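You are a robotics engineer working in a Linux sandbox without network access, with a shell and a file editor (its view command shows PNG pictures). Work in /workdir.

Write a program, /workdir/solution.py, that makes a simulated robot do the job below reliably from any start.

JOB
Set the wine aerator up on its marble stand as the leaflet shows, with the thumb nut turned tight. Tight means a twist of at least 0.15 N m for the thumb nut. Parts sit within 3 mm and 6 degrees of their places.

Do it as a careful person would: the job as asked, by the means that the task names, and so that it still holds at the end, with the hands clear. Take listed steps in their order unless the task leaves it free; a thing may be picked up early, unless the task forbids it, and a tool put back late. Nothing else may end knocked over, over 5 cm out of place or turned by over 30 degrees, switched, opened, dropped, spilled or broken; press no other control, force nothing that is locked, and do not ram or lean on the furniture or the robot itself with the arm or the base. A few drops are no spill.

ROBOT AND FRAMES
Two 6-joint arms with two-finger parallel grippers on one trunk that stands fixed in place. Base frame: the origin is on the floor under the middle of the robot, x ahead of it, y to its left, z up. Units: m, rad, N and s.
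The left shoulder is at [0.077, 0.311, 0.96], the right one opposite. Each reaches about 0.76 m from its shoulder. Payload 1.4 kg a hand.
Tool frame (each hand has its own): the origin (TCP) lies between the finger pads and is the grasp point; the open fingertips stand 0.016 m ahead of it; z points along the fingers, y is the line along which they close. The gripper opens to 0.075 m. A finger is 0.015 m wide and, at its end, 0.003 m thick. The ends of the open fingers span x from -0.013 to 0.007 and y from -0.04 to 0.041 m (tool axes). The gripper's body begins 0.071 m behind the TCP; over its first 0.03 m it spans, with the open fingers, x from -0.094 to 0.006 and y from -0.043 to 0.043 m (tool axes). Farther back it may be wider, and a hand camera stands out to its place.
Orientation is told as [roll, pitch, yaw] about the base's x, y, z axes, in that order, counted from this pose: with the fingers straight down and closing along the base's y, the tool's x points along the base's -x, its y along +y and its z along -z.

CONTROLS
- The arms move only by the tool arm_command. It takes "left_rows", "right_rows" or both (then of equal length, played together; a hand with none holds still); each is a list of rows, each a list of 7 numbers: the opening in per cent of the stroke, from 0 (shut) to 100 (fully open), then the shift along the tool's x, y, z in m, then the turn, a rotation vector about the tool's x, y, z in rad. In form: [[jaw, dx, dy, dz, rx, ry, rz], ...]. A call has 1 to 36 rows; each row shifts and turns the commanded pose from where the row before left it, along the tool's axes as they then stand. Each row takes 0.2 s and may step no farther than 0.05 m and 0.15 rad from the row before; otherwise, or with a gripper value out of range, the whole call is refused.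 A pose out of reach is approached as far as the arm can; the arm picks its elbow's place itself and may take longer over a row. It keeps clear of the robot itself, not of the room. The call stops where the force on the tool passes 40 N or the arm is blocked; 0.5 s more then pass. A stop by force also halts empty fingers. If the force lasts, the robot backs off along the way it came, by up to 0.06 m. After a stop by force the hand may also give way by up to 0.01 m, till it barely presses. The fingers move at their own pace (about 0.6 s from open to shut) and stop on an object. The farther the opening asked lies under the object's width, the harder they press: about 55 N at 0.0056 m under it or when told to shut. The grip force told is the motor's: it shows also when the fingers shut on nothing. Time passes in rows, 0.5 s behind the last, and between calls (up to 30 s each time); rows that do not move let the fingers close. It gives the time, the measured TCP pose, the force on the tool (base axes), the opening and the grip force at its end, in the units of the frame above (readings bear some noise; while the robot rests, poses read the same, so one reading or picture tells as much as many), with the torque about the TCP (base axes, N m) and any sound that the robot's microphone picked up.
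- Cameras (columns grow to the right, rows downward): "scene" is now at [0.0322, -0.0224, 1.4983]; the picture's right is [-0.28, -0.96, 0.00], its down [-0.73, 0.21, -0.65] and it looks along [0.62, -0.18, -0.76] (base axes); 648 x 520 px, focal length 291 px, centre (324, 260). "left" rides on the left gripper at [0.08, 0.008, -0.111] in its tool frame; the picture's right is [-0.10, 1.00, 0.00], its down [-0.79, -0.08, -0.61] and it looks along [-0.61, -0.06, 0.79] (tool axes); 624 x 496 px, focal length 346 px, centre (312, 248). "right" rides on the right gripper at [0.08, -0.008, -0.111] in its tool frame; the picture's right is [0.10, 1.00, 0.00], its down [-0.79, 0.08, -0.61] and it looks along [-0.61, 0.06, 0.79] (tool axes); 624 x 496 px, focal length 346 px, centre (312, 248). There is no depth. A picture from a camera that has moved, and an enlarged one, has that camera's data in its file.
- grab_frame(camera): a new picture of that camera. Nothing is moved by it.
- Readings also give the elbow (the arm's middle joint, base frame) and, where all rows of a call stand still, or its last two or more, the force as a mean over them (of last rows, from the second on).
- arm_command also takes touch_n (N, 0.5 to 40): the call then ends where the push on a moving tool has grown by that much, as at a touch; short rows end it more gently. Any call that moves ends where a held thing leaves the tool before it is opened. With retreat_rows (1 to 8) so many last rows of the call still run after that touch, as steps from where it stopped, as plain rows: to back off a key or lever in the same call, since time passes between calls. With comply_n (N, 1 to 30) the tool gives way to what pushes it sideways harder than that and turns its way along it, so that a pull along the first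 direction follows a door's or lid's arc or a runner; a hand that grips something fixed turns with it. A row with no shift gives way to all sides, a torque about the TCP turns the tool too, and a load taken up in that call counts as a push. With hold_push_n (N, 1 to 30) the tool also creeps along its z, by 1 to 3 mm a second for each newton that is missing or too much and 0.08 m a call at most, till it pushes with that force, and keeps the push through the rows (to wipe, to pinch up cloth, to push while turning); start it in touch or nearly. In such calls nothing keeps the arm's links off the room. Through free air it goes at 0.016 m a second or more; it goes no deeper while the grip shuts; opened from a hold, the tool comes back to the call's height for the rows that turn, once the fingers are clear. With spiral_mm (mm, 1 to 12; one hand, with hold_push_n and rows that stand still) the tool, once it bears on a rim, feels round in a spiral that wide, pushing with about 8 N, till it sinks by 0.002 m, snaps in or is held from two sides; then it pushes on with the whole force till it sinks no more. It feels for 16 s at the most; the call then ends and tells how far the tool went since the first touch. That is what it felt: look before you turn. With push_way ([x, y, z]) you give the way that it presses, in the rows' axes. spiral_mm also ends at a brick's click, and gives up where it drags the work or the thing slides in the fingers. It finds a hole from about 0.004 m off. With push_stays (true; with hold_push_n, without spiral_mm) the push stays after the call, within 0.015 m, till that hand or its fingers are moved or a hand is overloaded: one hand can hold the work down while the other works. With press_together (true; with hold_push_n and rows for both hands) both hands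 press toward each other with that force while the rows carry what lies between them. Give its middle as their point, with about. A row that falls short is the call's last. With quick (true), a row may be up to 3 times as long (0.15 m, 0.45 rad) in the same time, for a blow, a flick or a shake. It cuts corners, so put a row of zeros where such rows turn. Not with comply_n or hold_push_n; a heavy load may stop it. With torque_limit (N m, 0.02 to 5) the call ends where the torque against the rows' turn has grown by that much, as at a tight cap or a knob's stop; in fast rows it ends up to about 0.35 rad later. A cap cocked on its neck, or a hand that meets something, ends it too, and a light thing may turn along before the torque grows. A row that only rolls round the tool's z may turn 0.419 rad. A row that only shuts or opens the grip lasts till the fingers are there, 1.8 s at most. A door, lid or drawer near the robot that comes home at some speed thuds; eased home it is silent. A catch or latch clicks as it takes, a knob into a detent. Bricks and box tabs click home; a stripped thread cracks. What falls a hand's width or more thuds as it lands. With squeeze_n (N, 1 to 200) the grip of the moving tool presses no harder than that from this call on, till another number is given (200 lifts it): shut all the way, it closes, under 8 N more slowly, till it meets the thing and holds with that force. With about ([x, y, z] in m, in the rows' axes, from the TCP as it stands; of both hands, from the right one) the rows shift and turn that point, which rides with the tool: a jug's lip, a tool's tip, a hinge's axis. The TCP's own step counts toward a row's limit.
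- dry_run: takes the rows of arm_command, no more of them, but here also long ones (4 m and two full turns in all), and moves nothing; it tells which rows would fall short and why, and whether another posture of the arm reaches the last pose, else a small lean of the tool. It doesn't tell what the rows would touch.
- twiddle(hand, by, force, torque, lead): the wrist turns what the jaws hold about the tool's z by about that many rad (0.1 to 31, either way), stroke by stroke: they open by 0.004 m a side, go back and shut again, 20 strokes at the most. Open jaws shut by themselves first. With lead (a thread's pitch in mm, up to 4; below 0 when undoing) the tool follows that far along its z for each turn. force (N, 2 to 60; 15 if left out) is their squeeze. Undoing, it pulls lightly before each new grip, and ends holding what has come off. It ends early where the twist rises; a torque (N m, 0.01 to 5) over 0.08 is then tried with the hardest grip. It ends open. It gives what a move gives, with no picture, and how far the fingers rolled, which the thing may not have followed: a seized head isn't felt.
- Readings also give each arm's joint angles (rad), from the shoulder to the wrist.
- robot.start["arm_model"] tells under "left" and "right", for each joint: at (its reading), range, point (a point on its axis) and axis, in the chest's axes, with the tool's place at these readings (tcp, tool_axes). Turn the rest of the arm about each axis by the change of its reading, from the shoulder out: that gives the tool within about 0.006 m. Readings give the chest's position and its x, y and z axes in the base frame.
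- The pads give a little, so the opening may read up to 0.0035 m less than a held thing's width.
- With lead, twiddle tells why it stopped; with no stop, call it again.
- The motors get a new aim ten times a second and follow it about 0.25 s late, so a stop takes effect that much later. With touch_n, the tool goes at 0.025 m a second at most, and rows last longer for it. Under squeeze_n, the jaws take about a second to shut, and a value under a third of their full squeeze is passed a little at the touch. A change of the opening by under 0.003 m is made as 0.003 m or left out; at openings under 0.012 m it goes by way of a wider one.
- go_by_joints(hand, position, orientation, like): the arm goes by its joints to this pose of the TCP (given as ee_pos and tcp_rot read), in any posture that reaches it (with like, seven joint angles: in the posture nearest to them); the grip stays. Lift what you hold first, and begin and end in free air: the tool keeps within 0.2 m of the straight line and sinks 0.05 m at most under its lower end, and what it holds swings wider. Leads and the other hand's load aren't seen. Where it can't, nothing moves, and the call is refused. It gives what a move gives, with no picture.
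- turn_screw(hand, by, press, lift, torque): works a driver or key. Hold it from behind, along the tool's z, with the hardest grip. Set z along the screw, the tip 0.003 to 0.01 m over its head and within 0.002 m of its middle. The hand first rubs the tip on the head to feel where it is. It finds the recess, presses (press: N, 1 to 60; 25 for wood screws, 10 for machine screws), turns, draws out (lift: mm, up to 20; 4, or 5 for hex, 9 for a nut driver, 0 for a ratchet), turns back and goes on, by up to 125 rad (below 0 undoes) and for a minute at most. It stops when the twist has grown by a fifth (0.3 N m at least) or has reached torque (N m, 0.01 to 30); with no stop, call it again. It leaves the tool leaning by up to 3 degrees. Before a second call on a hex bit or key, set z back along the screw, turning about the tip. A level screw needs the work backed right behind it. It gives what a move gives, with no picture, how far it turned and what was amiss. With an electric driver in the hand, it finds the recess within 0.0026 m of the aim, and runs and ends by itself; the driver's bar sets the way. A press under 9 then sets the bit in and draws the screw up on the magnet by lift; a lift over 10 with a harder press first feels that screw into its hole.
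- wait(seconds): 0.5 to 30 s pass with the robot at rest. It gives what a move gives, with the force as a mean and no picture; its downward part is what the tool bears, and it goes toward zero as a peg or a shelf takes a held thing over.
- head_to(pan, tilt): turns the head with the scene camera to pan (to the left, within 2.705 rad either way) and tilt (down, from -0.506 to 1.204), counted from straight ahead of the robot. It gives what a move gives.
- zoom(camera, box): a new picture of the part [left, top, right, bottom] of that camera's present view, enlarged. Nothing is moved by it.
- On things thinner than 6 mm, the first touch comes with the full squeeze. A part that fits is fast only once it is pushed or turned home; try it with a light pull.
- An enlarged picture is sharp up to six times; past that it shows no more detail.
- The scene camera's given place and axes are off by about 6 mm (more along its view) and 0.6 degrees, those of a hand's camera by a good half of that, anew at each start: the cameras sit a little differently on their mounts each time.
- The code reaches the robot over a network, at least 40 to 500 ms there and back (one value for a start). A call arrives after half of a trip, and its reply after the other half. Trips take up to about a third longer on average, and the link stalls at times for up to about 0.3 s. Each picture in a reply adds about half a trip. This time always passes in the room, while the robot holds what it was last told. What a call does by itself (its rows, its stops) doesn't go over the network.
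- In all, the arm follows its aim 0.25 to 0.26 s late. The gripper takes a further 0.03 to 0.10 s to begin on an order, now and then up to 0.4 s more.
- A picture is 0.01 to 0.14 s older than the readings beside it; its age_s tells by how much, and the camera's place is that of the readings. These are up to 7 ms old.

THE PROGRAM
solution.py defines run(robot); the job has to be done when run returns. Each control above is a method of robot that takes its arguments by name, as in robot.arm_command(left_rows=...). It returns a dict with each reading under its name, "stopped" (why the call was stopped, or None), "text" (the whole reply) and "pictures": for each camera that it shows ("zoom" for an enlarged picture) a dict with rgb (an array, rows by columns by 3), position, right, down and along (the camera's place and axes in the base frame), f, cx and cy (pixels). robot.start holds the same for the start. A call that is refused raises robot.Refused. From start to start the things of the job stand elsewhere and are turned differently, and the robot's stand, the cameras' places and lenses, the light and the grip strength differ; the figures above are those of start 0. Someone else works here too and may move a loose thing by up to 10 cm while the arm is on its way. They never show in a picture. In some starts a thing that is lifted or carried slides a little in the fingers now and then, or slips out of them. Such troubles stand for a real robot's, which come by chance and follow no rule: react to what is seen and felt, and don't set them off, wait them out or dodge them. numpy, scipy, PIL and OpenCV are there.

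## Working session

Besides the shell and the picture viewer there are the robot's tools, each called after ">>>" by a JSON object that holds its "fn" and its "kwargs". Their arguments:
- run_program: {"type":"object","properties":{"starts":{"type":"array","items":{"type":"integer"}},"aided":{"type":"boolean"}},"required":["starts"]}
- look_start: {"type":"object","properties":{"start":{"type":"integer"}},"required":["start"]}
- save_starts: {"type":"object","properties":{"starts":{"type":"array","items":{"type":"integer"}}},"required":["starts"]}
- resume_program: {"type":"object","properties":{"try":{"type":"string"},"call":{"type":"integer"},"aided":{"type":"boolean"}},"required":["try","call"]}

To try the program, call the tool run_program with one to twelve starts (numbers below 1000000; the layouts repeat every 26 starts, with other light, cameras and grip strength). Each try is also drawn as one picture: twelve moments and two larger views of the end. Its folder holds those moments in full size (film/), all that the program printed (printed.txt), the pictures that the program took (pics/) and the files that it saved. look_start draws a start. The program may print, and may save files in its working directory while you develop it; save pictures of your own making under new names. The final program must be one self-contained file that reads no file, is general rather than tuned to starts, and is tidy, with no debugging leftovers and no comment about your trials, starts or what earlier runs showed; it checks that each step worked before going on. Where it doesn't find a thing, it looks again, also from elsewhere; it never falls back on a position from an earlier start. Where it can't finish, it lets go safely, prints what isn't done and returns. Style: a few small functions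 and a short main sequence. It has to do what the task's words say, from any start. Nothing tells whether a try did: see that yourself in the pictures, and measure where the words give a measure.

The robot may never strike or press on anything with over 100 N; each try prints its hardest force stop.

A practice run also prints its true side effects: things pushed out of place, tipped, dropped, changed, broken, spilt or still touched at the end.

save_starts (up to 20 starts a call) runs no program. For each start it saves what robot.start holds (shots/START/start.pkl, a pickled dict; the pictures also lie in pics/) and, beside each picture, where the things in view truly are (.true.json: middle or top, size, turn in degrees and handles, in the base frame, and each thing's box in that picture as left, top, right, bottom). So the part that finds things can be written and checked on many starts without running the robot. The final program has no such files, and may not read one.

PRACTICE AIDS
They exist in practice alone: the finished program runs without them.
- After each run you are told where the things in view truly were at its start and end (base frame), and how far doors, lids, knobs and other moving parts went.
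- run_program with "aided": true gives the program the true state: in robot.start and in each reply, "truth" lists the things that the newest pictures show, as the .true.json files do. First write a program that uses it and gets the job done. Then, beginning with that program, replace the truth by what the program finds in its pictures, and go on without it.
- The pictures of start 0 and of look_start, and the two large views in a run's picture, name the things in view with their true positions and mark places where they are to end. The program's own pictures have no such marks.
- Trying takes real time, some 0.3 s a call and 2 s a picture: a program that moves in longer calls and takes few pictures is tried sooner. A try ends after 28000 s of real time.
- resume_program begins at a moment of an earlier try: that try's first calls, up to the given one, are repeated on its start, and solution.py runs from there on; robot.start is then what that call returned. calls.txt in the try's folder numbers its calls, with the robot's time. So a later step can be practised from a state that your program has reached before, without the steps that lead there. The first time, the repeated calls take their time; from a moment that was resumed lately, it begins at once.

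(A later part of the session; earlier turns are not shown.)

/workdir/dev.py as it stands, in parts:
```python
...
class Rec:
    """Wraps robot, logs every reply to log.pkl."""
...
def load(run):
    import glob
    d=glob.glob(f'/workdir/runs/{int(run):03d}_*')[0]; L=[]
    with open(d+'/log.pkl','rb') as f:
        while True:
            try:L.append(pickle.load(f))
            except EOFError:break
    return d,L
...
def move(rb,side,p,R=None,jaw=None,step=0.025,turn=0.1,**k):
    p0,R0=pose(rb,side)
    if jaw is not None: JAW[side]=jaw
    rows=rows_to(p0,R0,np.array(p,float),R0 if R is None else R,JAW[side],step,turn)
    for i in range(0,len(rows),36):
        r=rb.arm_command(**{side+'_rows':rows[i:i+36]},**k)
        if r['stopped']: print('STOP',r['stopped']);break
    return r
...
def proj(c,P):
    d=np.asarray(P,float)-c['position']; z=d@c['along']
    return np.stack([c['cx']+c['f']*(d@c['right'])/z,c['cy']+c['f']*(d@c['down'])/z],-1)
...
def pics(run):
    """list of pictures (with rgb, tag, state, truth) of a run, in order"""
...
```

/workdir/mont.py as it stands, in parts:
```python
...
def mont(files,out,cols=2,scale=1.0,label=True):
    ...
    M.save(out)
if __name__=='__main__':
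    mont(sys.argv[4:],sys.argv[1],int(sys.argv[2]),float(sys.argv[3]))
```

View /workdir/tmp/a.png

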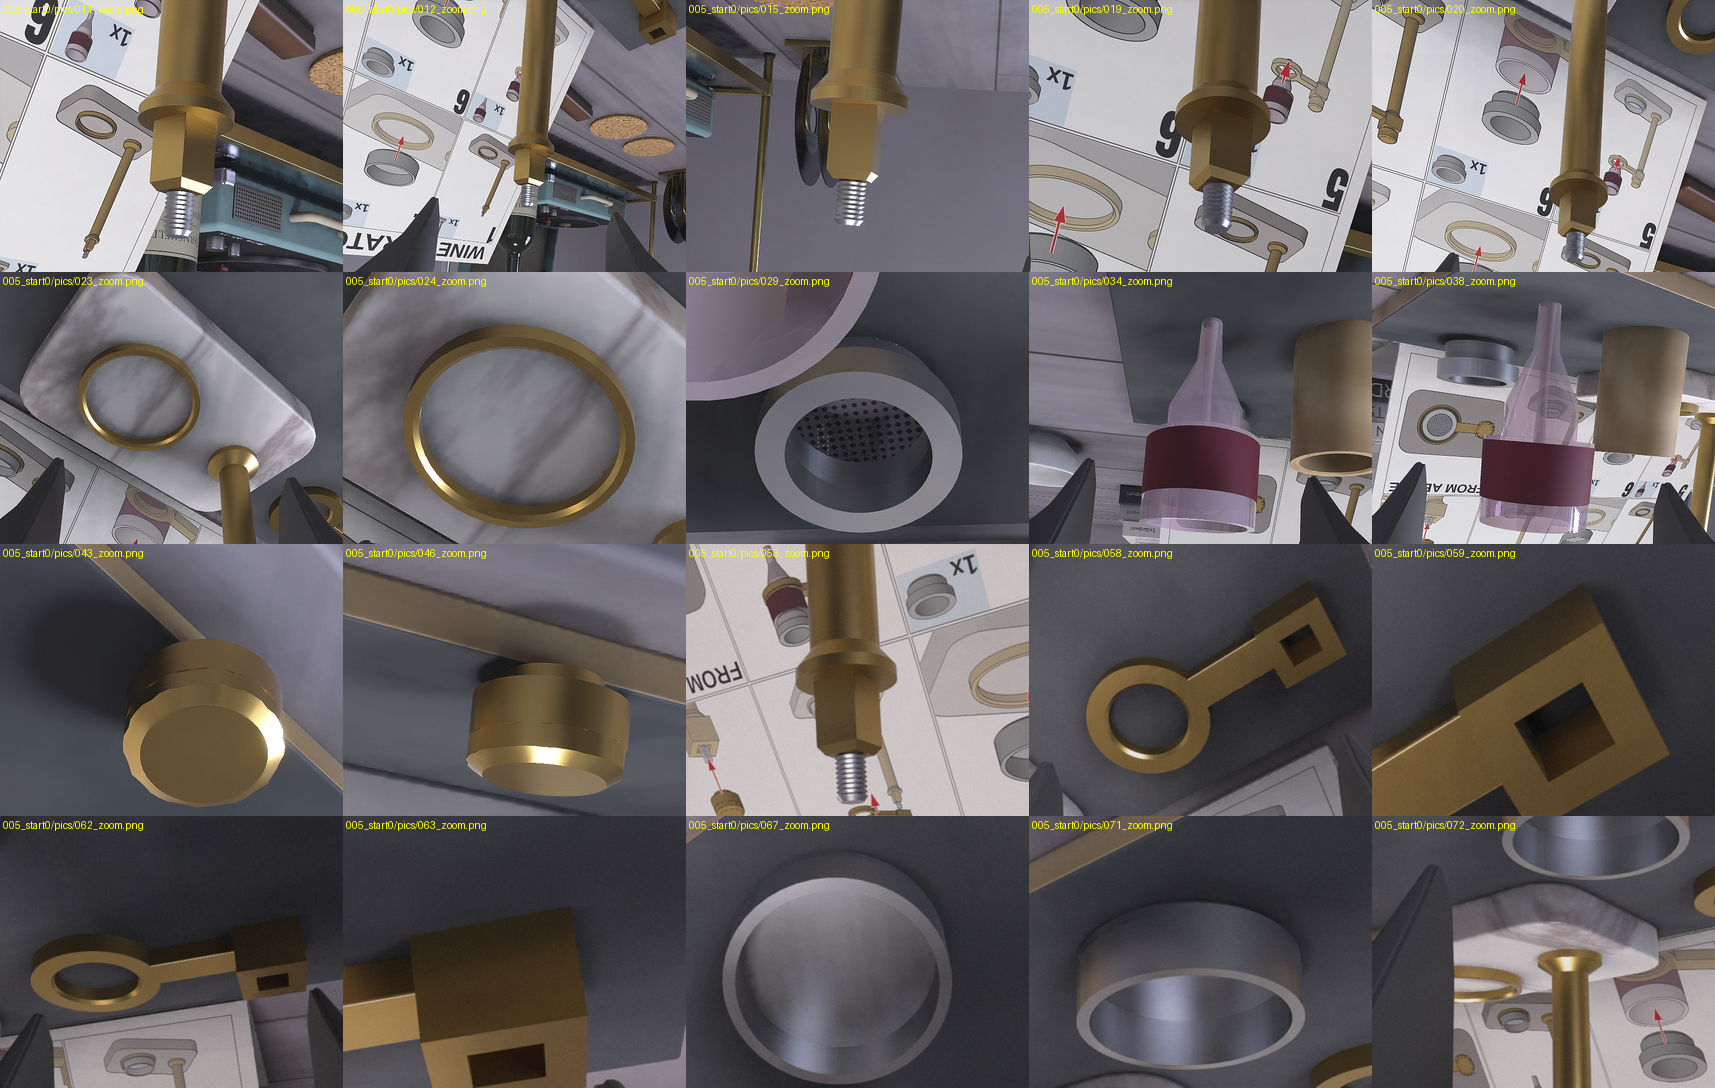

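```bash
cd /workdir; cat > geo.py <<'EOF'
import cv2
import numpy as np
from scipy.spatial.transform import Rotation

inv, norm = np.linalg.inv, np.linalg.norm
UP = np.array([0., 0., 1.])
RNG = np.random.default_rng(0)


def unit(v):
    return v / (norm(v, axis=-1, keepdims=True) + 1e-12)


def turn(v):
    return Rotation.from_rotvec(np.asarray(v, float)).as_matrix()


def rotvec(R):
    return Rotation.from_matrix(R[:3, :3]).as_rotvec()


def frame(p=(0, 0, 0), R=np.eye(3)):
    T = np.eye(4)
    T[:3, :3], T[:3, 3] = R, p
    return T


def carry(T, points):
    return np.asarray(points, float) @ T[:3, :3].T + T[:3, 3]


def about(point, v):
    """The motion that turns by the rotation vector v about a point."""
    return frame(point - turn(v) @ point, turn(v))


# ---------------------------------------------------------------- shapes

ANY, BRASS, RED = range(3)


def sweep(profile, colour=ANY, x=0., half=(0, 0), sides=64):
    """Vertex grid of a (radius, height) profile, in mm, swept round a point or a rectangle."""
    a = (np.arange(sides) + .5) * 2 * np.pi / sides
    out = np.c_[np.cos(a), np.sin(a)]
    r, z = np.array(profile, float).T
    xy = (np.sign(out) * half + [x, 0])[:, None] + out[:, None] * r[:, None] / np.cos(np.pi / sides)
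    return np.dstack([xy, np.tile(z, (sides, 1))]) / 1000, colour


class Shape:
    """Faces of some vertex grids, and points along their edges with the two faces' normals."""

    def __init__(self, *grids, count=None):
        quads, normals, edges = [], [], []
        for g, (V, colour) in enumerate(grids):
            W = np.roll(V, -1, 0)
            q = np.stack([V[:, :-1], W[:, :-1], W[:, 1:], V[:, 1:]], 2)
            n = unit(np.cross(q[:, :, 2] - q[:, :, 0], q[:, :, 3] - q[:, :, 1]))
            quads.append(q.reshape(-1, 4, 3))
            normals.append(n.reshape(-1, 3))
            tag = lambda A, o: np.stack(np.broadcast_arrays(colour, g * 100 + o + np.arange(A.shape[1])[None] + 0 * A[..., 0], 0), -1)
            edges.append(np.stack([V[:, :-1], V[:, 1:], np.roll(n, 1, 0), n, tag(n, 50)], 2))
            if np.allclose(V[:, 0], V[:, -1]):
                V, W, n = V[:, :-1], W[:, :-1], np.concatenate([n[:, -1:], n], 1)
            else:
                up = np.broadcast_to(UP, n[:, :1].shape)
                n = np.concatenate([-up, n, up], 1)
                for j, way in ((0, -1), (-1, 1)):
                    hub = np.broadcast_to(V[:, j].mean(0), V[:, j].shape)
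                    quads.append(np.stack([hub, V[:, j], W[:, j], (W[:, j] + hub) / 2], 1)[:, ::way])
                    normals.append(way * up[:, 0])
            edges.append(np.stack([V, W, n[:, :-1], n[:, 1:], tag(V, 0)], 2))
        self.quads, self.normals = np.concatenate(quads), np.concatenate(normals)
        E = np.concatenate([e.reshape(-1, 5, 3) for e in edges])
        self.count = count = np.ceil(norm(E[:, 1] - E[:, 0], axis=1) / 0.0015).astype(int) if count is None else count
        along = np.concatenate([(np.arange(n) + .5) / n for n in count])
        start, end, self.n1, self.n2, tags = np.repeat(E, count, 0).swapaxes(0, 1)
        self.points, self.tangents = start + along[:, None] * (end - start), unit(end - start)
        self.colour, self.label = tags[:, 0].astype(int), tags[:, 1].astype(int)
        self.crease = (self.n1 * self.n2).sum(1) < 0.9


class Play:
    """An unknown small motion about a pivot, with the shifts and turns that are to be expected."""

    def __init__(self, pivot, shift, twist, axes=np.eye(3)):
        self.pivot, self.x, self.scale = np.array(pivot, float), np.zeros(6), np.zeros((6, 6))
        self.scale[:3, :3], self.scale[3:, 3:] = axes * shift, axes * twist

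    def motion(self):
        v = self.scale @ self.x
        return frame(v[:3]) @ about(self.pivot, v[3:])

    def flow(self, points):
        """How each point moves with each of the six unknowns."""
        arm = points - self.pivot - self.scale[:3] @ self.x
        return self.scale[:3] + np.cross(self.scale[3:].T, arm[:, None]).swapaxes(1, 2)


class Body:
    """A shape at a guessed pose, moved by some plays."""

    def __init__(self, shape, guess, *plays):
        self.shape, self.guess, self.plays = shape, guess, list(plays)

    @property
    def pose(self):
        T = self.guess
        for play in self.plays[::-1]:
            T = play.motion() @ T
        return T


class View(Body):
    """A picture with its camera."""

    def __init__(self, picture, *plays):
        axes = Rotation.from_matrix(np.c_[picture['right'], picture['down'], picture['along']])
        super().__init__(None, frame(picture['position'], axes.as_matrix()), *plays)
        self.rgb = picture['rgb']
        self.image = cv2.GaussianBlur(self.rgb.astype(np.float32), (0, 0), 0.9)
        self.f, self.centre = picture['f'], np.array([picture['cx'], picture['cy']]) - .5
        self.size, self.maps = np.array(self.image.shape[1::-1]), None

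    def project(self, points):
        local = carry(inv(self.pose), points)
        return self.centre + self.f * local[..., :2] / np.maximum(local[..., 2:], 1e-3)

    def colours(self):
        r, g, b = np.moveaxis(self.image + 4, 2, 0)
        return [r > 0, (r > 1.45 * b) & (g > 1.2 * b) & (r > g), (r > 1.5 * g) & (b > .95 * g)]

    def distances(self):
        """For each colour and each of 12 directions, every pixel's distance from such an edge."""
        if self.maps is None:
            light = cv2.blur(self.image.mean(2), (7, 7))[..., None] + 25
            dx, dy = (cv2.Sobel(self.image, -1, *d) / light for d in ((1, 0), (0, 1)))
            edge = cv2.Canny((dx * 1000).astype(np.int16), (dy * 1000).astype(np.int16), 80, 160, L2gradient=True) > 0
            xx, yy, xy = (cv2.GaussianBlur(v.sum(2), (0, 0), 1.2) for v in (dx * dx, dy * dy, dx * dy))
            way = np.arctan2(2 * xy, xx - yy) * 6 / np.pi
            masks = [edge & (cv2.dilate(m.astype(np.uint8), np.ones((5, 5))) > 0) for m in self.colours()]
            fits = [np.abs((way - k + 6) % 12 - 6) < 1.0 for k in range(12)]
            self.maps = np.array([[cv2.distanceTransform((~(m & f)).astype(np.uint8), cv2.DIST_L2, 3).clip(0, 60) * 4
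                                   for f in fits] for m in masks]).astype(np.uint8)
        return self.maps


def hidden(view, points, bodies):
    """Which points lie behind a face of the bodies."""
    to_camera = inv(view.pose)
    points = carry(to_camera, points)
    u, out = (points[:, :2] / points[:, 2:]).astype(np.float32), np.zeros(len(points), bool)
    for body in bodies:
        T = to_camera @ body.pose
        q, n = carry(T, body.shape.quads), body.shape.normals @ T[:3, :3].T
        keep = ((q[:, 0] * n).sum(1) < 0) & (q[:, :, 2].min(1) > 0.01)
        if not keep.any():
            continue
        q, n = q[keep], n[keep]
        w = (q[..., :2] / q[..., 2:]).astype(np.float32)
        low, high = w.min(1), w.max(1)
        near = np.flatnonzero(((u >= low.min(0)) & (u <= high.max(0))).all(1) & ~out)
        x, y = u[near, :1], u[near, 1:]
        i, j = np.nonzero((x >= low[:, 0]) & (x <= high[:, 0]) & (y >= low[:, 1]) & (y <= high[:, 1]))
        i = near[i]
        side, to = np.roll(w, -1, 1)[j] - w[j], u[i, None] - w[j]
        inside = (side[..., 0] * to[..., 1] - side[..., 1] * to[..., 0] <= 1e-12).all(1)
        out[i[inside & (((points[i] - q[j, 0]) * n[j]).sum(1) < -5e-5)]] = True
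    return out


class Outline:
    """The edge points of a body that a view should show, their pixels and the normals there."""

    def __init__(self, view, body, scene, most=500):
        shape, T = body.shape, body.pose
        sight = carry(inv(T), view.pose[:3, 3]) - shape.points
        a, b = (sight * shape.n1).sum(1) > 0, (sight * shape.n2).sum(1) > 0
        k = np.flatnonzero((a != b) | (a & shape.crease))
        points = carry(T, shape.points[k])
        u, depth = view.project(points), carry(inv(view.pose), points)[:, 2]
        seen = np.flatnonzero((depth > 0.03) & ((u > 4) & (u < view.size - 5)).all(1))
        seen = seen[::1 + len(seen) // (2 * most)]
        seen = seen[~hidden(view, points[seen], {body, *scene})]
        self.view, self.body, self.index = view, body, k[seen]
        self.points, self.u, self.depth = points[seen], u[seen], depth[seen]
        self.colour, self.rim = shape.colour[self.index], (a != b)[self.index]
        along = unit(view.project(self.points + 1e-4 * shape.tangents[self.index] @ T[:3, :3].T) - self.u)
        self.normal = np.c_[-along[:, 1], along[:, 0]]

    def gain(self):
        """Pixels per metre that a point moves along the base's axes."""
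        R, ray = self.view.pose[:3, :3], (self.u - self.view.centre) / self.view.f
        return (R.T[:2] - ray[:, :, None] * R.T[2]) * (self.view.f / self.depth)[:, None, None]

    def flow(self, play):
        sign = (play in self.body.plays) - (play in self.view.plays)
        return sign * self.gain() @ play.flow(self.points)

    def edges(self, reach):
        """Offsets and strengths of the picture's edges along each normal."""
        steps = np.arange(-reach - 2, reach + 3)
        along = np.c_[self.normal[:, 1], -self.normal[:, 0]]
        line = self.u[:, None] + self.normal[:, None] * steps[:, None]
        profile = np.mean([cv2.remap(self.view.image, (line + t * along[:, None]).astype(np.float32), None,
                                     cv2.INTER_LINEAR, borderMode=cv2.BORDER_REPLICATE) for t in (-3, -1, 1, 3)], 0)
        slope = norm(profile[:, 2:] - profile[:, :-2], axis=2)
        before, peak, after = slope[:, :-2], slope[:, 1:-1], slope[:, 2:]
        offset = steps[2:-2] + (after - before) / 2 / np.maximum(2 * peak - before - after, 1e-6)
        contrast = peak / (profile[:, 2:-2].mean(2) + 25)
        strength = np.clip((contrast - 0.03) / 0.15, 0, 1) * (peak >= before) * (peak > after)
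        return np.where(strength > 0, offset, 99), strength


def outlines(views, bodies, others=(), most=500):
    found = [Outline(view, body, [*bodies, *others], most) for view in views for body in bodies]
    return [o for o in found if len(o.u) > 5]


def search(views, bodies, play, others=(), tries=4000):
    """Sets one play to where the bodies' outlines fall best on the pictures' edges."""
    found = outlines(views, bodies, others, 150)
    if not found:
        return
    flows = [o.flow(play).astype(np.float32) for o in found]
    across = np.concatenate([np.einsum('ni,nij->nj', o.normal, f) for o, f in zip(found, flows)])
    spread = across.T @ across / len(across)
    trials = RNG.normal(size=(tries, 6)) - play.x
    trials[0] = 0
    for tolerance in np.geomspace(max(np.sqrt(np.trace(spread)) / 3, 4), 2.5, 7):
        score = -0.002 * len(across) * ((trials + play.x) ** 2).sum(1)
        for o, flow in zip(found, flows):
            u = o.u.astype(np.float32) + .5 + (trials.astype(np.float32) @ flow.reshape(-1, 6).T).reshape(len(trials), -1, 2)
            x, y = u[..., 0].astype(int).clip(0, o.view.size[0] - 1), u[..., 1].astype(int).clip(0, o.view.size[1] - 1)
            way = np.round(np.arctan2(o.normal[:, 1], o.normal[:, 0]) * 12 / np.pi).astype(int) % 12
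            near = np.clip(1 - (np.arange(256) / 4 / tolerance) ** 2, 0, 1).astype(np.float32)
            score += near[o.view.distances()[o.colour, way, y, x]] @ np.where(o.rim, 1, .6)
        best = trials[np.argsort(-score)[:60]]
        jitter = np.linalg.cholesky(inv(spread * 12 / tolerance ** 2 + 3 * np.eye(6)))
        trials = np.r_[best, np.repeat(best, 20, 0) + RNG.normal(size=(1200, 6)) @ jitter.T]
    play.x += best[0]


def refine(views, bodies, others=(), widths=(4, 2, 1.2)):
    """Fits all plays together to the nearest edges; returns each body's share of edges that are met."""
    plays = list(dict.fromkeys(p for item in [*views, *bodies] for p in item.plays))
    share = {body: 0. for body in bodies}
    for width in widths:
        found = outlines(views, bodies, others)
        if not found:
            break
        J = np.concatenate([np.hstack([np.einsum('ni,nij->nj', o.normal, o.flow(p)) for p in plays]) for o in found])
        offset, strength = map(np.concatenate, zip(*[o.edges(int(3 * width)) for o in found]))
        trust = np.concatenate([np.where(o.rim, .3, .1) for o in found])
        x, step, rows = np.concatenate([p.x for p in plays]), np.zeros(J.shape[1]), np.arange(len(J))
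        for scale in np.linspace(1, .6, 6) * width:
            miss = offset - (J @ step)[:, None]
            weight = strength / (1 + (miss / scale) ** 2) ** 2
            pick = weight.argmax(1)
            w = weight[rows, pick] * trust / max(1, scale) ** 2
            step = np.linalg.solve((J.T * w) @ J + np.eye(len(x)), J.T @ (w * offset[rows, pick]) - x)
        for play, change in zip(plays, step.reshape(-1, 6)):
            play.x += change
        met = ((np.abs(miss) < 1.5) * np.minimum(3 * strength, 1)).max(1)
        owner = np.concatenate([[o.body] * len(o.u) for o in found])
        share.update({o.body: np.average(met[owner == o.body], weights=trust[owner == o.body]) for o in found})
    return share
EOF
cat > viz.py <<'EOF'
from geo import *
def overlay(view,bodies,others=(),scale=1,text=None):
    im=cv2.resize(view.rgb,None,fx=scale,fy=scale,interpolation=cv2.INTER_CUBIC)
    for o in outlines([view],bodies,others,2000):
        for u,s_ in zip((o.u+.5)*scale-.5,o.rim):
            cv2.circle(im,tuple(int(x) for x in np.round(u*16)),10,(0,255,0) if s_ else (0,255,255),-1,cv2.LINE_AA,4)
    if text: cv2.putText(im,text,(4,16),0,0.55,(255,0,0),2)
    return im
EOF
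cat > models.py <<'EOF'
from geo import *
D0=dict(bx=80,by=52,br=18,bh=18,bc=1.,px=-48,pr=8,fr=15,fh=1,fz=6,cz=191,cr=12,ch=2.5,cc=4,pw=6,pz=210,pc=2,pd=1.5,sr=3.8,sz=221,sx=27,so=33,si=29.5,sh=5,sc=1.5,
 cup_r=28.5,cup_i=25.5,cup_h=18,cup_f=3,
 L=75,aw=13,ah=20,hw=6.5,bw=7,bt=8,ro=28,ri=18.5,rc=2,
 n_r=14,n_b=9,n_z=4,n_h=18,n_c=2.5,n_d=2.5,
 s_r=26.5,s_l=22,s_z=14,s_h=24,s_i=19,s_f=3,s_c=1.5,
 a_s=5,a_z1=20,a_n=17,a_z2=48,a_z3=58,a_r=26,a_b0=60,a_b1=85,a_h=100,a_i=23,a_g=25.7,
 h_r=22,h_i=18,h_h=63)
def grids(name,d):
    g=type('D',(),d)
    if name=='stand': return [
        sweep([(g.br,0),(g.br,g.bh-g.bc),(g.br-g.bc,g.bh)],ANY,0,(g.bx-g.br,g.by-g.br),32),
        sweep([(g.fr,g.bh),(g.fr,g.bh+g.fh),(g.pr,g.bh+g.fz),(g.pr,g.cz-g.ch-g.cc),(g.cr,g.cz-g.ch),(g.cr,g.cz)],BRASS,g.px),
        sweep([(g.pw,g.cz),(g.pw,g.pz-g.pc),(g.pw-g.pd,g.pz)],BRASS,g.px,sides=4),
        sweep([(g.sr,g.pz),(g.sr,g.sz-1),(g.sr-1,g.sz)],ANY,g.px,sides=32),
        sweep([(g.so,g.bh),(g.so,g.bh+g.sh),(g.si+g.sc,g.bh+g.sh),(g.si,g.bh+g.sh-g.sc),(g.si,g.bh)]+[(g.so,g.bh)],BRASS,g.sx)]
    if name=='cup': return [sweep([(g.cup_r,0),(g.cup_r,g.cup_h),(g.cup_i,g.cup_h),(g.cup_i,g.cup_f)])]
    if name=='arm': return [
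        sweep([(g.aw,0),(g.aw,g.ah),(g.hw,g.ah),(g.hw,0),(g.aw,0)],BRASS,sides=4),
        sweep([(g.bw,0),(g.bw,g.bt)],BRASS,(g.aw+g.L-g.ro+1)/2,((g.L-g.ro+1-g.aw)/2-g.bw,0),4),
        sweep([(g.ro,0),(g.ro,g.bt),(g.ri+g.rc,g.bt),(g.ri,g.bt-g.rc),(g.ri,0),(g.ro,0)],BRASS,g.L)]
    if name=='nut': return [sweep([(g.n_b,0),(g.n_b,g.n_z),(g.n_r,g.n_z),(g.n_r,g.n_h-g.n_c),(g.n_r-g.n_d,g.n_h)],BRASS)]
    if name=='sieve': return [sweep([(g.s_l-g.s_c,0),(g.s_l,g.s_c),(g.s_l,g.s_z),(g.s_r,g.s_z),(g.s_r,g.s_h),(g.s_i,g.s_h),(g.s_i,g.s_f)])]
    if name=='aerator': return [sweep([(g.a_s,0),(g.a_s,g.a_z1),(g.a_n,g.a_z2),(g.a_n,g.a_z3),(g.a_g,g.a_z3),(g.a_g,g.a_h),(g.a_i,g.a_h),(g.a_i,g.a_b0+3)]),
        sweep([(g.a_g,g.a_b0),(g.a_r,g.a_b0),(g.a_r,g.a_b1),(g.a_g,g.a_b1),(g.a_g,g.a_b0)],RED)]
    if name=='holder': return [sweep([(g.h_r,0),(g.h_r,g.h_h),(g.h_i,g.h_h),(g.h_i,3)])]
NAMES={'marble aerator stand':'stand','drip cup':'cup','ring arm':'arm','wine aerator':'aerator','sediment sieve':'sieve','thumb nut':'nut'}
def truth_poses(truth,d=D0):
    out={}
    for t in truth:
        if t['name'] in NAMES:
            n=NAMES[t['name']];R=turn([0,0,np.radians(t['yaw'])]);p=np.array(t['centre'],float);p[2]-=t['size'][2]/2
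            if n=='arm':p-=R[:,0]*(d['L']+d['ro']-d['aw'])/2000
            out[n]=frame(p,R)
    return out
EOF
cat > cal1.py <<'EOF'
from dev import *; from models import *; from mont import mont; from viz import *
import json,time
tr=truth_poses(json.load(open('shots/0/pics/000_scene.true.json'))['things'])
tr['holder']=frame([0.423,-0.13,0.769])
B={n:Body(Shape(*grids(n,D0)),tr[n]) for n in tr}
P=[c for c in pics(5) if c['id']>0]
groups=[]
for c in P:
    if 'zoom' not in c['file']: groups.append([c])
    else: groups[-1].append(c)
out=[];G=[]
for g in groups:
    cam=g[0]['cam'];t=time.time()
    if cam=='scene': pl=Play(g[0]['position'],0.006,0.01)
    else: pl=Play(g[0]['state'][cam+'_ee_pos'],0.006,0.05)
    V=[View(c,pl) for c in g]
    bs=[b for n,b in B.items() if n!='holder']
    search(V[:1] if cam!='scene' else V[1:],bs,pl,tries=8000)
    refine(V[:1],bs,widths=(4,2,1.2))
    sh=refine(V,bs,widths=(6,4,2,1.2))
    v=pl.scale@pl.x
    print(g[0]['id'],cam,(v[:3]*1000).round(1),np.degrees(v[3:]).round(2),{n:round(sh.get(b,0),2) for n,b in B.items()},round(time.time()-t,1))
    out.append(overlay(V[0],list(B.values()),text=str(g[0]['id'])));G.append((g,pl))
pickle.dump(G,open('tmp/cal1.pkl','wb'))
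mont(out,'tmp/a.png',4,0.65)
EOF
python3 cal1.py
```

```text
2 scene [ 10.8 -10.5  -8.3] [1.22 0.51 0.15] {'stand': np.float64(0.6), 'cup': np.float64(0.94), 'arm': np.float64(0.89), 'aerator': np.float64(0.73), 'sieve': np.float64(0.68), 'nut': np.float64(0.8), 'holder': 0} 2.5
10 right [ 6.2 -0.2 -7.2] [-1.51  1.36  1.78] {'stand': np.float64(0.64), 'cup': 0.0, 'arm': np.float64(0.93), 'aerator': 0.0, 'sieve': 0.0, 'nut': 0.0, 'holder': 0} 0.5
14 right [ 0.9  6.9 -5.8] [ 1.84 -0.41  0.06] {'stand': np.float64(0.65), 'cup': 0.0, 'arm': 0.0, 'aerator': 0.0, 'sieve': 0.0, 'nut': 0.0, 'holder': 0} 0.4
18 right [ 7.8 -3.5 -8.9] [-0.95  1.83  2.08] {'stand': np.float64(0.53), 'cup': 0.0, 'arm': np.float64(0.94), 'aerator': 0.0, 'sieve': 0.0, 'nut': 0.0, 'holder': 0} 0.6
22 right [-1.  -6.3 -4.2] [0.   1.04 0.98] {'stand': np.float64(0.51), 'cup': np.float64(0.99), 'arm': np.float64(0.49), 'aerator': 0.0, 'sieve': np.float64(0.59), 'nut': np.float64(0.46), 'holder': 0} 0.7
28 right [-3.1 -1.7 -2.3] [0.21 0.97 1.26] {'stand': np.float64(0.63), 'cup': 0.0, 'arm': 0.0, 'aerator': np.float64(0.8), 'sieve': np.float64(0.88), 'nut': 0.0, 'holder': 0} 0.6
33 right [-7.7 -3.2 -3.5] [-0.41  1.44  0.01] {'stand': np.float64(0.54), 'cup': 0.0, 'arm': 0.0, 'aerator': np.float64(0.52), 'sieve': np.float64(0.41), 'nut': 0.0, 'holder': 0} 0.5
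36 right [ 1.4 -0.6 -4. ] [0.12 0.55 1.03] {'stand': np.float64(0.34), 'cup': np.float64(0.91), 'arm': np.float64(0.97), 'aerator': np.float64(0.59), 'sieve': np.float64(0.78), 'nut': np.float64(0.9), 'holder': 0} 0.7
42 right [ 1.6 -8.1 -3.7] [-0.4   1.24  0.7 ] {'stand': np.float64(0.48), 'cup': np.float64(0.47), 'arm': np.float64(0.94), 'aerator': 0.0, 'sieve': 0.0, 'nut': np.float64(0.75), 'holder': 0} 0.6
45 right [ 1.4 -7.5 -5.6] [-1.47  1.49  1.27] {'stand': np.float64(0.67), 'cup': np.float64(0.69), 'arm': np.float64(0.53), 'aerator': 0.0, 'sieve': np.float64(0.06), 'nut': np.float64(0.79), 'holder': 0} 0.6
52 left [  7.9  -2.1 -10.9] [1.34 3.65 1.38] {'stand': np.float64(0.65), 'cup': 0.0, 'arm': 0.0, 'aerator': 0.0, 'sieve': np.float64(0.8), 'nut': 0.0, 'holder': 0} 0.5
57 left [ 1.8 -1.4 -6.2] [0.5  2.47 1.58] {'stand': np.float64(0.56), 'cup': np.float64(0.66), 'arm': np.float64(0.75), 'aerator': 0.0, 'sieve': np.float64(0.83), 'nut': 0.0, 'holder': 0} 0.7
61 left [  6.    2.3 -10.5] [0.11 2.94 1.23] {'stand': np.float64(0.48), 'cup': np.float64(0.84), 'arm': np.float64(0.82), 'aerator': 0.0, 'sieve': 0.0, 'nut': 0.0, 'holder': 0} 0.6
66 left [ 4.6  3.2 -5.9] [1.46 2.78 1.8 ] {'stand': np.float64(0.43), 'cup': np.float64(0.84), 'arm': np.float64(0.68), 'aerator': np.float64(0.29), 'sieve': np.float64(0.13), 'nut': np.float64(0.89), 'holder': 0} 0.6
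70 left [  4.8   0.9 -10. ] [0.98 3.23 0.95] {'stand': np.float64(0.48), 'cup': np.float64(0.8), 'arm': np.float64(0.78), 'aerator': np.float64(0.55), 'sieve': np.float64(0.3), 'nut': np.float64(0.57), 'holder': 0} 0.7
```

View /workdir/tmp/a.png

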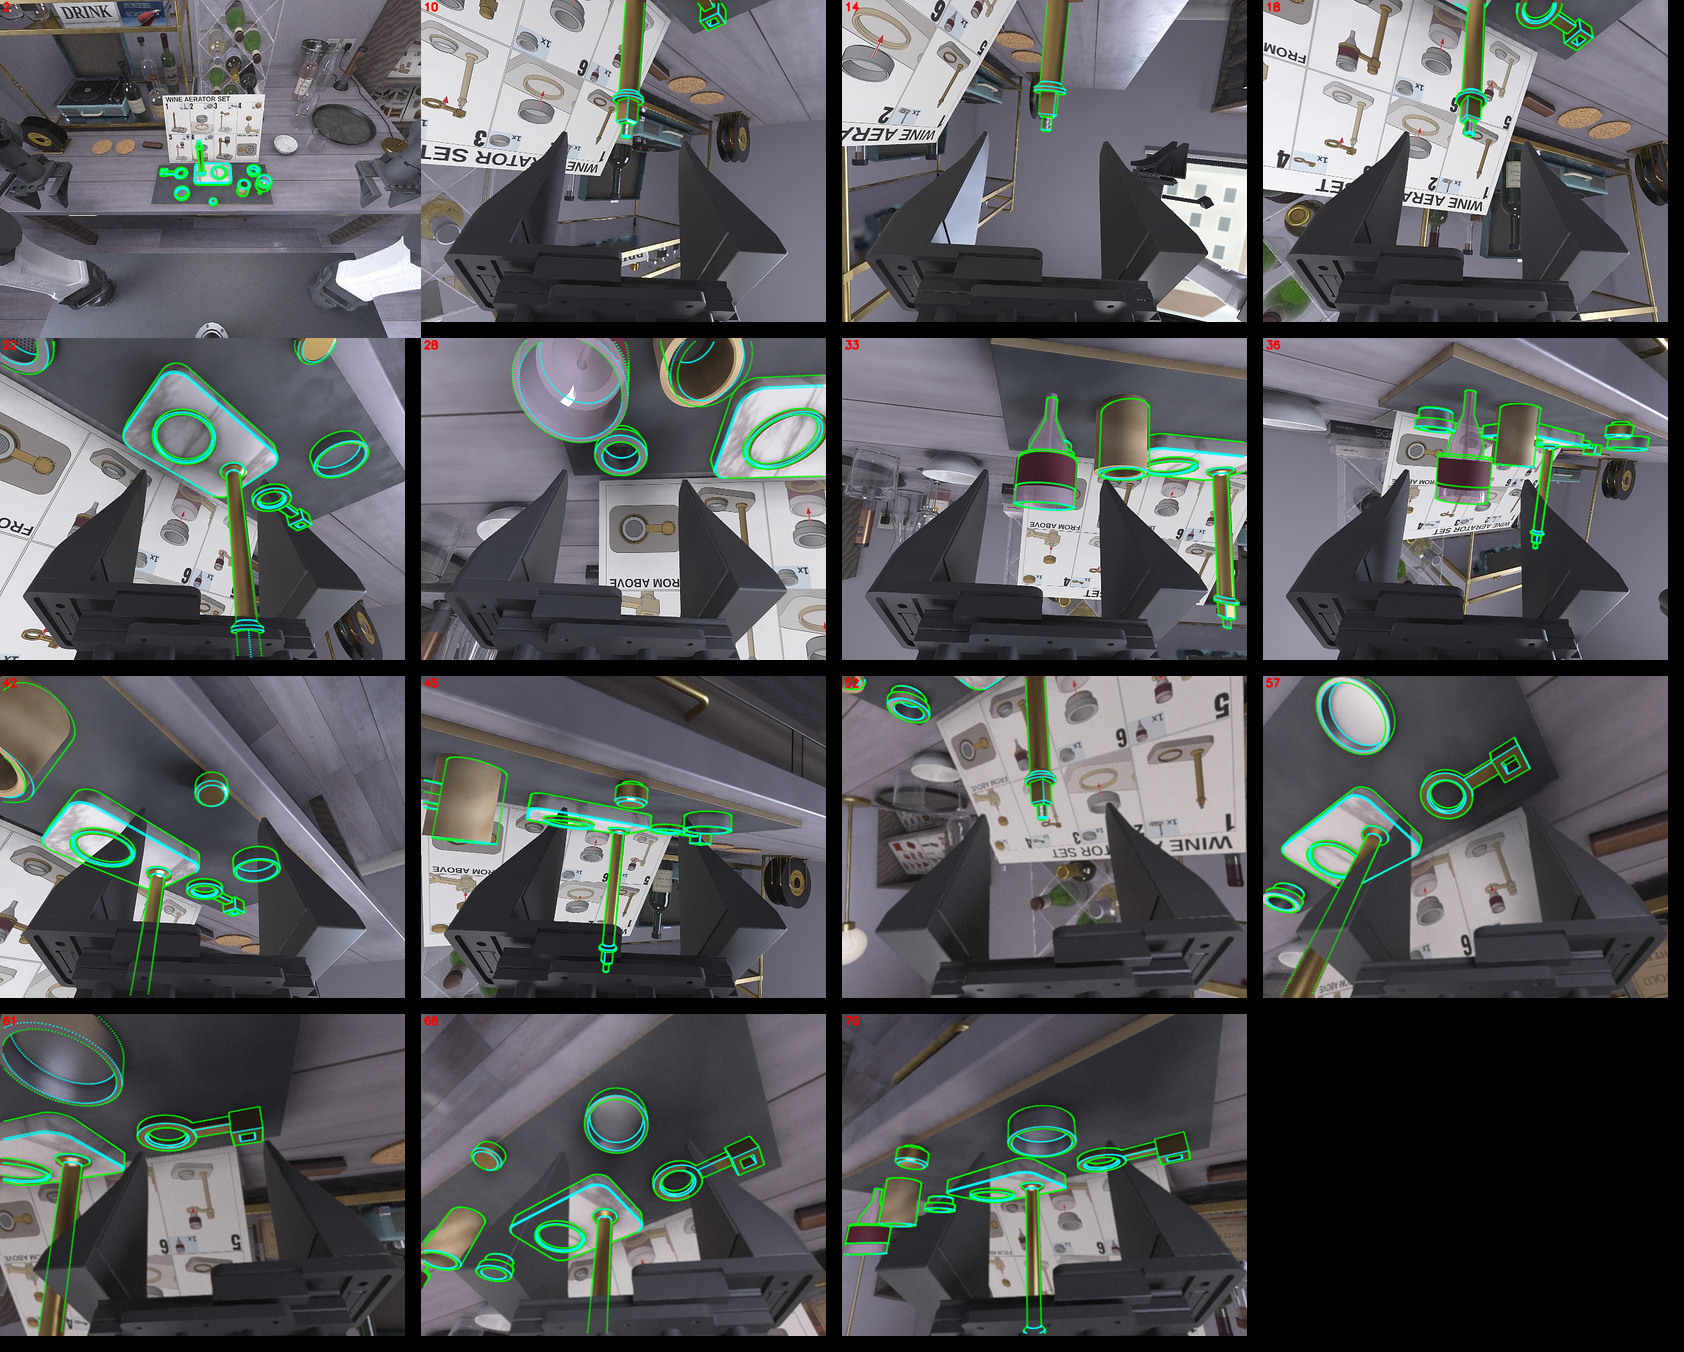

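```bash
cd /workdir
cat > cal2.py <<'EOF'
from dev import *; from models import *; from mont import mont; from viz import *
import json,time,scipy.linalg
def bundle(VG,B,D,free,widths,sig=1.0,others=lambda v:(),gridf=grids):
    D=dict(D)
    for width in widths:
        dS={}
        for n,b in B.items():
            b.shape=Shape(*gridf(n,D)); g0=gridf(n,D); dS[b]={}
            for k in free:
                D2=dict(D);D2[k]+=0.01; g1=gridf(n,D2)
                if any(np.abs(a[0]-c[0]).max()>0 for a,c in zip(g0,g1)):
                    dS[b][k]=(Shape(*g1,count=b.shape.count).points-b.shape.points)/0.01
        found=[o for v in VG for o in outlines([v],list(B.values()),others(v),500)]
        plays=list(dict.fromkeys(p for item in [*VG,*B.values()] for p in item.plays))
        J=[]
        for o in found:
            j=np.zeros((len(o.u),6*len(plays)+len(free)))
            for i,p in enumerate(plays):
                if p in o.body.plays or p in o.view.plays: j[:,6*i:6*i+6]=np.einsum('ni,nij->nj',o.normal,o.flow(p))
            g=np.einsum('ni,nij->nj',o.normal,o.gain())
            for i,k in enumerate(free):
                if k in dS[o.body]: j[:,6*len(plays)+i]=sig*(g*(dS[o.body][k][o.index]@o.body.pose[:3,:3].T)).sum(1)
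            J.append(j)
        J=np.concatenate(J)
        ws=np.concatenate([np.full(len(o.u),max(0.8,width*min(2.5,(o.view.f/np.median(o.depth)/3000)**.7))) for o in found])
        offset,strength=map(np.concatenate,zip(*[o.edges(int(3*width*2)) for o in found]))
        trust=np.concatenate([np.where(o.rim,.3,.1) for o in found])
        x=np.concatenate([p.x for p in plays]+[np.zeros(len(free))]);step=np.zeros(len(x));rows=np.arange(len(J))
        for sc in np.linspace(1,.6,4):
            miss=offset-(J@step)[:,None]; weight=strength/(1+(miss/(sc*ws[:,None]))**2)**2
            pick=weight.argmax(1); w=weight[rows,pick]*trust/np.maximum(1,sc*ws)**2
            H=(J.T*w)@J+np.eye(len(x)); step=np.linalg.solve(H,J.T@(w*offset[rows,pick])-x)
        for i,p in enumerate(plays): p.x+=step[6*i:6*i+6]
        for i,k in enumerate(free): D[k]+=sig*step[6*len(plays)+i]
        print(width,len(J),(np.abs(miss).min(1)<1).mean().round(3),flush=True)
    for n,b in B.items(): b.shape=Shape(*gridf(n,D))
    sd=np.sqrt(np.diag(inv(H)))[6*len(plays):]*sig
    print(', '.join(f'{k}={D[k]:.2f}({s:.2f})' for k,s in zip(free,sd)))
    return D
if __name__=='__main__':
    tr=truth_poses(json.load(open('shots/0/pics/000_scene.true.json'))['things'])
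    tr['holder']=frame([0.423,-0.13,0.769])
    B={n:Body(Shape(*grids(n,D0)),tr[n],*([] if n=='stand' else [Play(tr[n][:3,3],[.001,.001,.0001] if n!='holder' else [.003,.003,.0001],[0,0,0.01*(n=='arm')])])) for n in tr}
    G=pickle.load(open('tmp/cal1.pkl','rb'))
    V=[View(c,pl) for g,pl in G for c in g]
    ids=[c['id'] for g,pl in G for c in g]
    free=[k for k in D0 if k not in('bx',)]
    D=bundle(V,B,D0,free,(3,3,3,2,2,1.5,1.2,1,1))
    pickle.dump((D,G,{n:b.pose for n,b in B.items()}),open('tmp/cal2.pkl','wb'))
    for (g,pl) in G:
        v=pl.scale@pl.x;print(g[0]['id'],g[0]['cam'],(v[:3]*1000).round(1),np.degrees(v[3:]).round(2))
    mont([overlay(v,list(B.values()),text=str(i)) for v,i in zip(V,ids) if i in (15,19,23,24,29,38,46,58,71)],'tmp/a.png',3,1)
EOF
time python3 cal2.py
cat > solution.py <<'EOF'
import sys; sys.path.insert(0,'/workdir')
from dev import *
def run(robot):
    rb=Rec(robot)
    rb.head_to(pan=0.0,tilt=0.95)
    move(rb,'right',[0.25,-0.3,1.0],T(30,10))
    for side,p,R in (('left',[0.45,0.2,0.93],T(-10,28)),('right',[0.45,-0.1,0.93],T(10,28))):
        move(rb,side,p,R)
        for jaw in (100,70,40,15,0):
            rb.arm_command(**{side+'_rows':[[jaw,0,0,0,0,0,0]]})
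            rb.tag=f'{side}{jaw}'
            rb.grab_frame(camera=side)
            rb.zoom(camera=side,box=[162,150,462,388])
            print(side,jaw,rb.last[side+'_finger_gap'])
    rb.tag='cross'
    move(rb,'left',[0.3,0.1,1.05],T(-10,60),jaw=60)
    move(rb,'right',[0.3,-0.1,1.05],T(60,60),jaw=60)
    move(rb,'right',[0.27,-0.04,1.10],T(90,55))
    rb.grab_frame(camera='right')
    move(rb,'left',[0.3,0.1,1.05],T(-80,70))
    rb.grab_frame(camera='right')
    rb.grab_frame(camera='left')
    rb.grab_frame(camera='scene')
EOF
```

```text
3 48309 0.66
3 47692 0.699
3 47862 0.724
2 47871 0.732
2 49257 0.726
1.5 48047 0.731
1.2 48026 0.731
1 47994 0.73
1 48003 0.73
by=51.73(0.05), br=20.60(0.20), bh=19.27(0.08), bc=0.83(0.08), px=-50.14(0.07), pr=8.93(0.02), fr=15.99(0.06), fh=0.07(0.13), fz=9.08(0.23), cz=189.86(0.21), cr=12.95(0.04), ch=3.06(0.07), cc=5.02(0.09), pw=6.03(0.03), pz=209.62(0.22), pc=2.74(0.07), pd=2.04(0.10), sr=3.84(0.04), sz=221.11(0.22), sx=25.05(0.05), so=33.53(0.03), si=29.28(0.03), sh=6.00(0.06), sc=1.54(0.05), cup_r=28.59(0.03), cup_i=25.45(0.03), cup_h=17.73(0.09), cup_f=3.68(0.13), L=75.12(0.07), aw=13.07(0.02), ah=20.01(0.06), hw=6.23(0.04), bw=7.85(0.04), bt=7.92(0.05), ro=28.07(0.03), ri=18.18(0.04), rc=1.57(0.05), n_r=13.92(0.04), n_b=9.16(0.21), n_z=3.85(0.12), n_h=17.99(0.11), n_c=2.08(0.09), n_d=2.92(0.06), s_r=26.52(0.04), s_l=22.01(0.11), s_z=14.02(0.14), s_h=24.10(0.13), s_i=18.92(0.04), s_f=3.31(0.22), s_c=3.05(0.19), a_s=5.22(0.09), a_z1=18.06(0.35), a_n=17.50(0.09), a_z2=44.88(0.37), a_z3=59.91(0.13), a_r=26.27(0.06), a_b0=61.96(0.12), a_b1=88.02(0.14), a_h=100.06(0.14), a_i=22.96(0.06), a_g=26.03(0.05), h_r=20.53(0.06), h_i=20.55(0.06), h_h=62.93(0.11)
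2 scene [ 8.5 -5.2 -7.2] [0.82 0.39 0.12]
10 right [-0.  -3.8 -6.1] [-1.21  0.78  1.12]
14 right [-0.1 -1.6 -4.1] [-0.61  0.49  0.88]
18 right [-0.4 -4.5 -5.2] [-1.06  1.05  1.1 ]
22 right [-1.1 -5.  -2.7] [-0.44  1.06  0.94]
28 right [-3.2 -2.2 -1.6] [0.42 1.14 1.08]
33 right [-1.6 -4.  -4.5] [-0.41  1.05  1.2 ]
36 right [ 0.9 -1.2 -4. ] [0.11 0.51 1.02]
42 right [ 0.6 -8.  -3.3] [-0.77  0.85  0.71]
45 right [ 1.  -7.2 -6.7] [-1.73  0.55  1.29]
52 left [  6.6   1.2 -12.1] [0.84 3.03 0.98]
57 left [ 2.1 -0.7 -6. ] [0.46 2.66 1.53]
61 left [  5.7   2.8 -10.5] [0.15 2.92 1.26]
66 left [ 4.   4.1 -5.9] [1.18 2.63 1.83]
70 left [  4.6   1.1 -10.6] [0.65 2.98 1.17]
real	0m17.772s
user	0m20.127s
sys	0m0.872s
```

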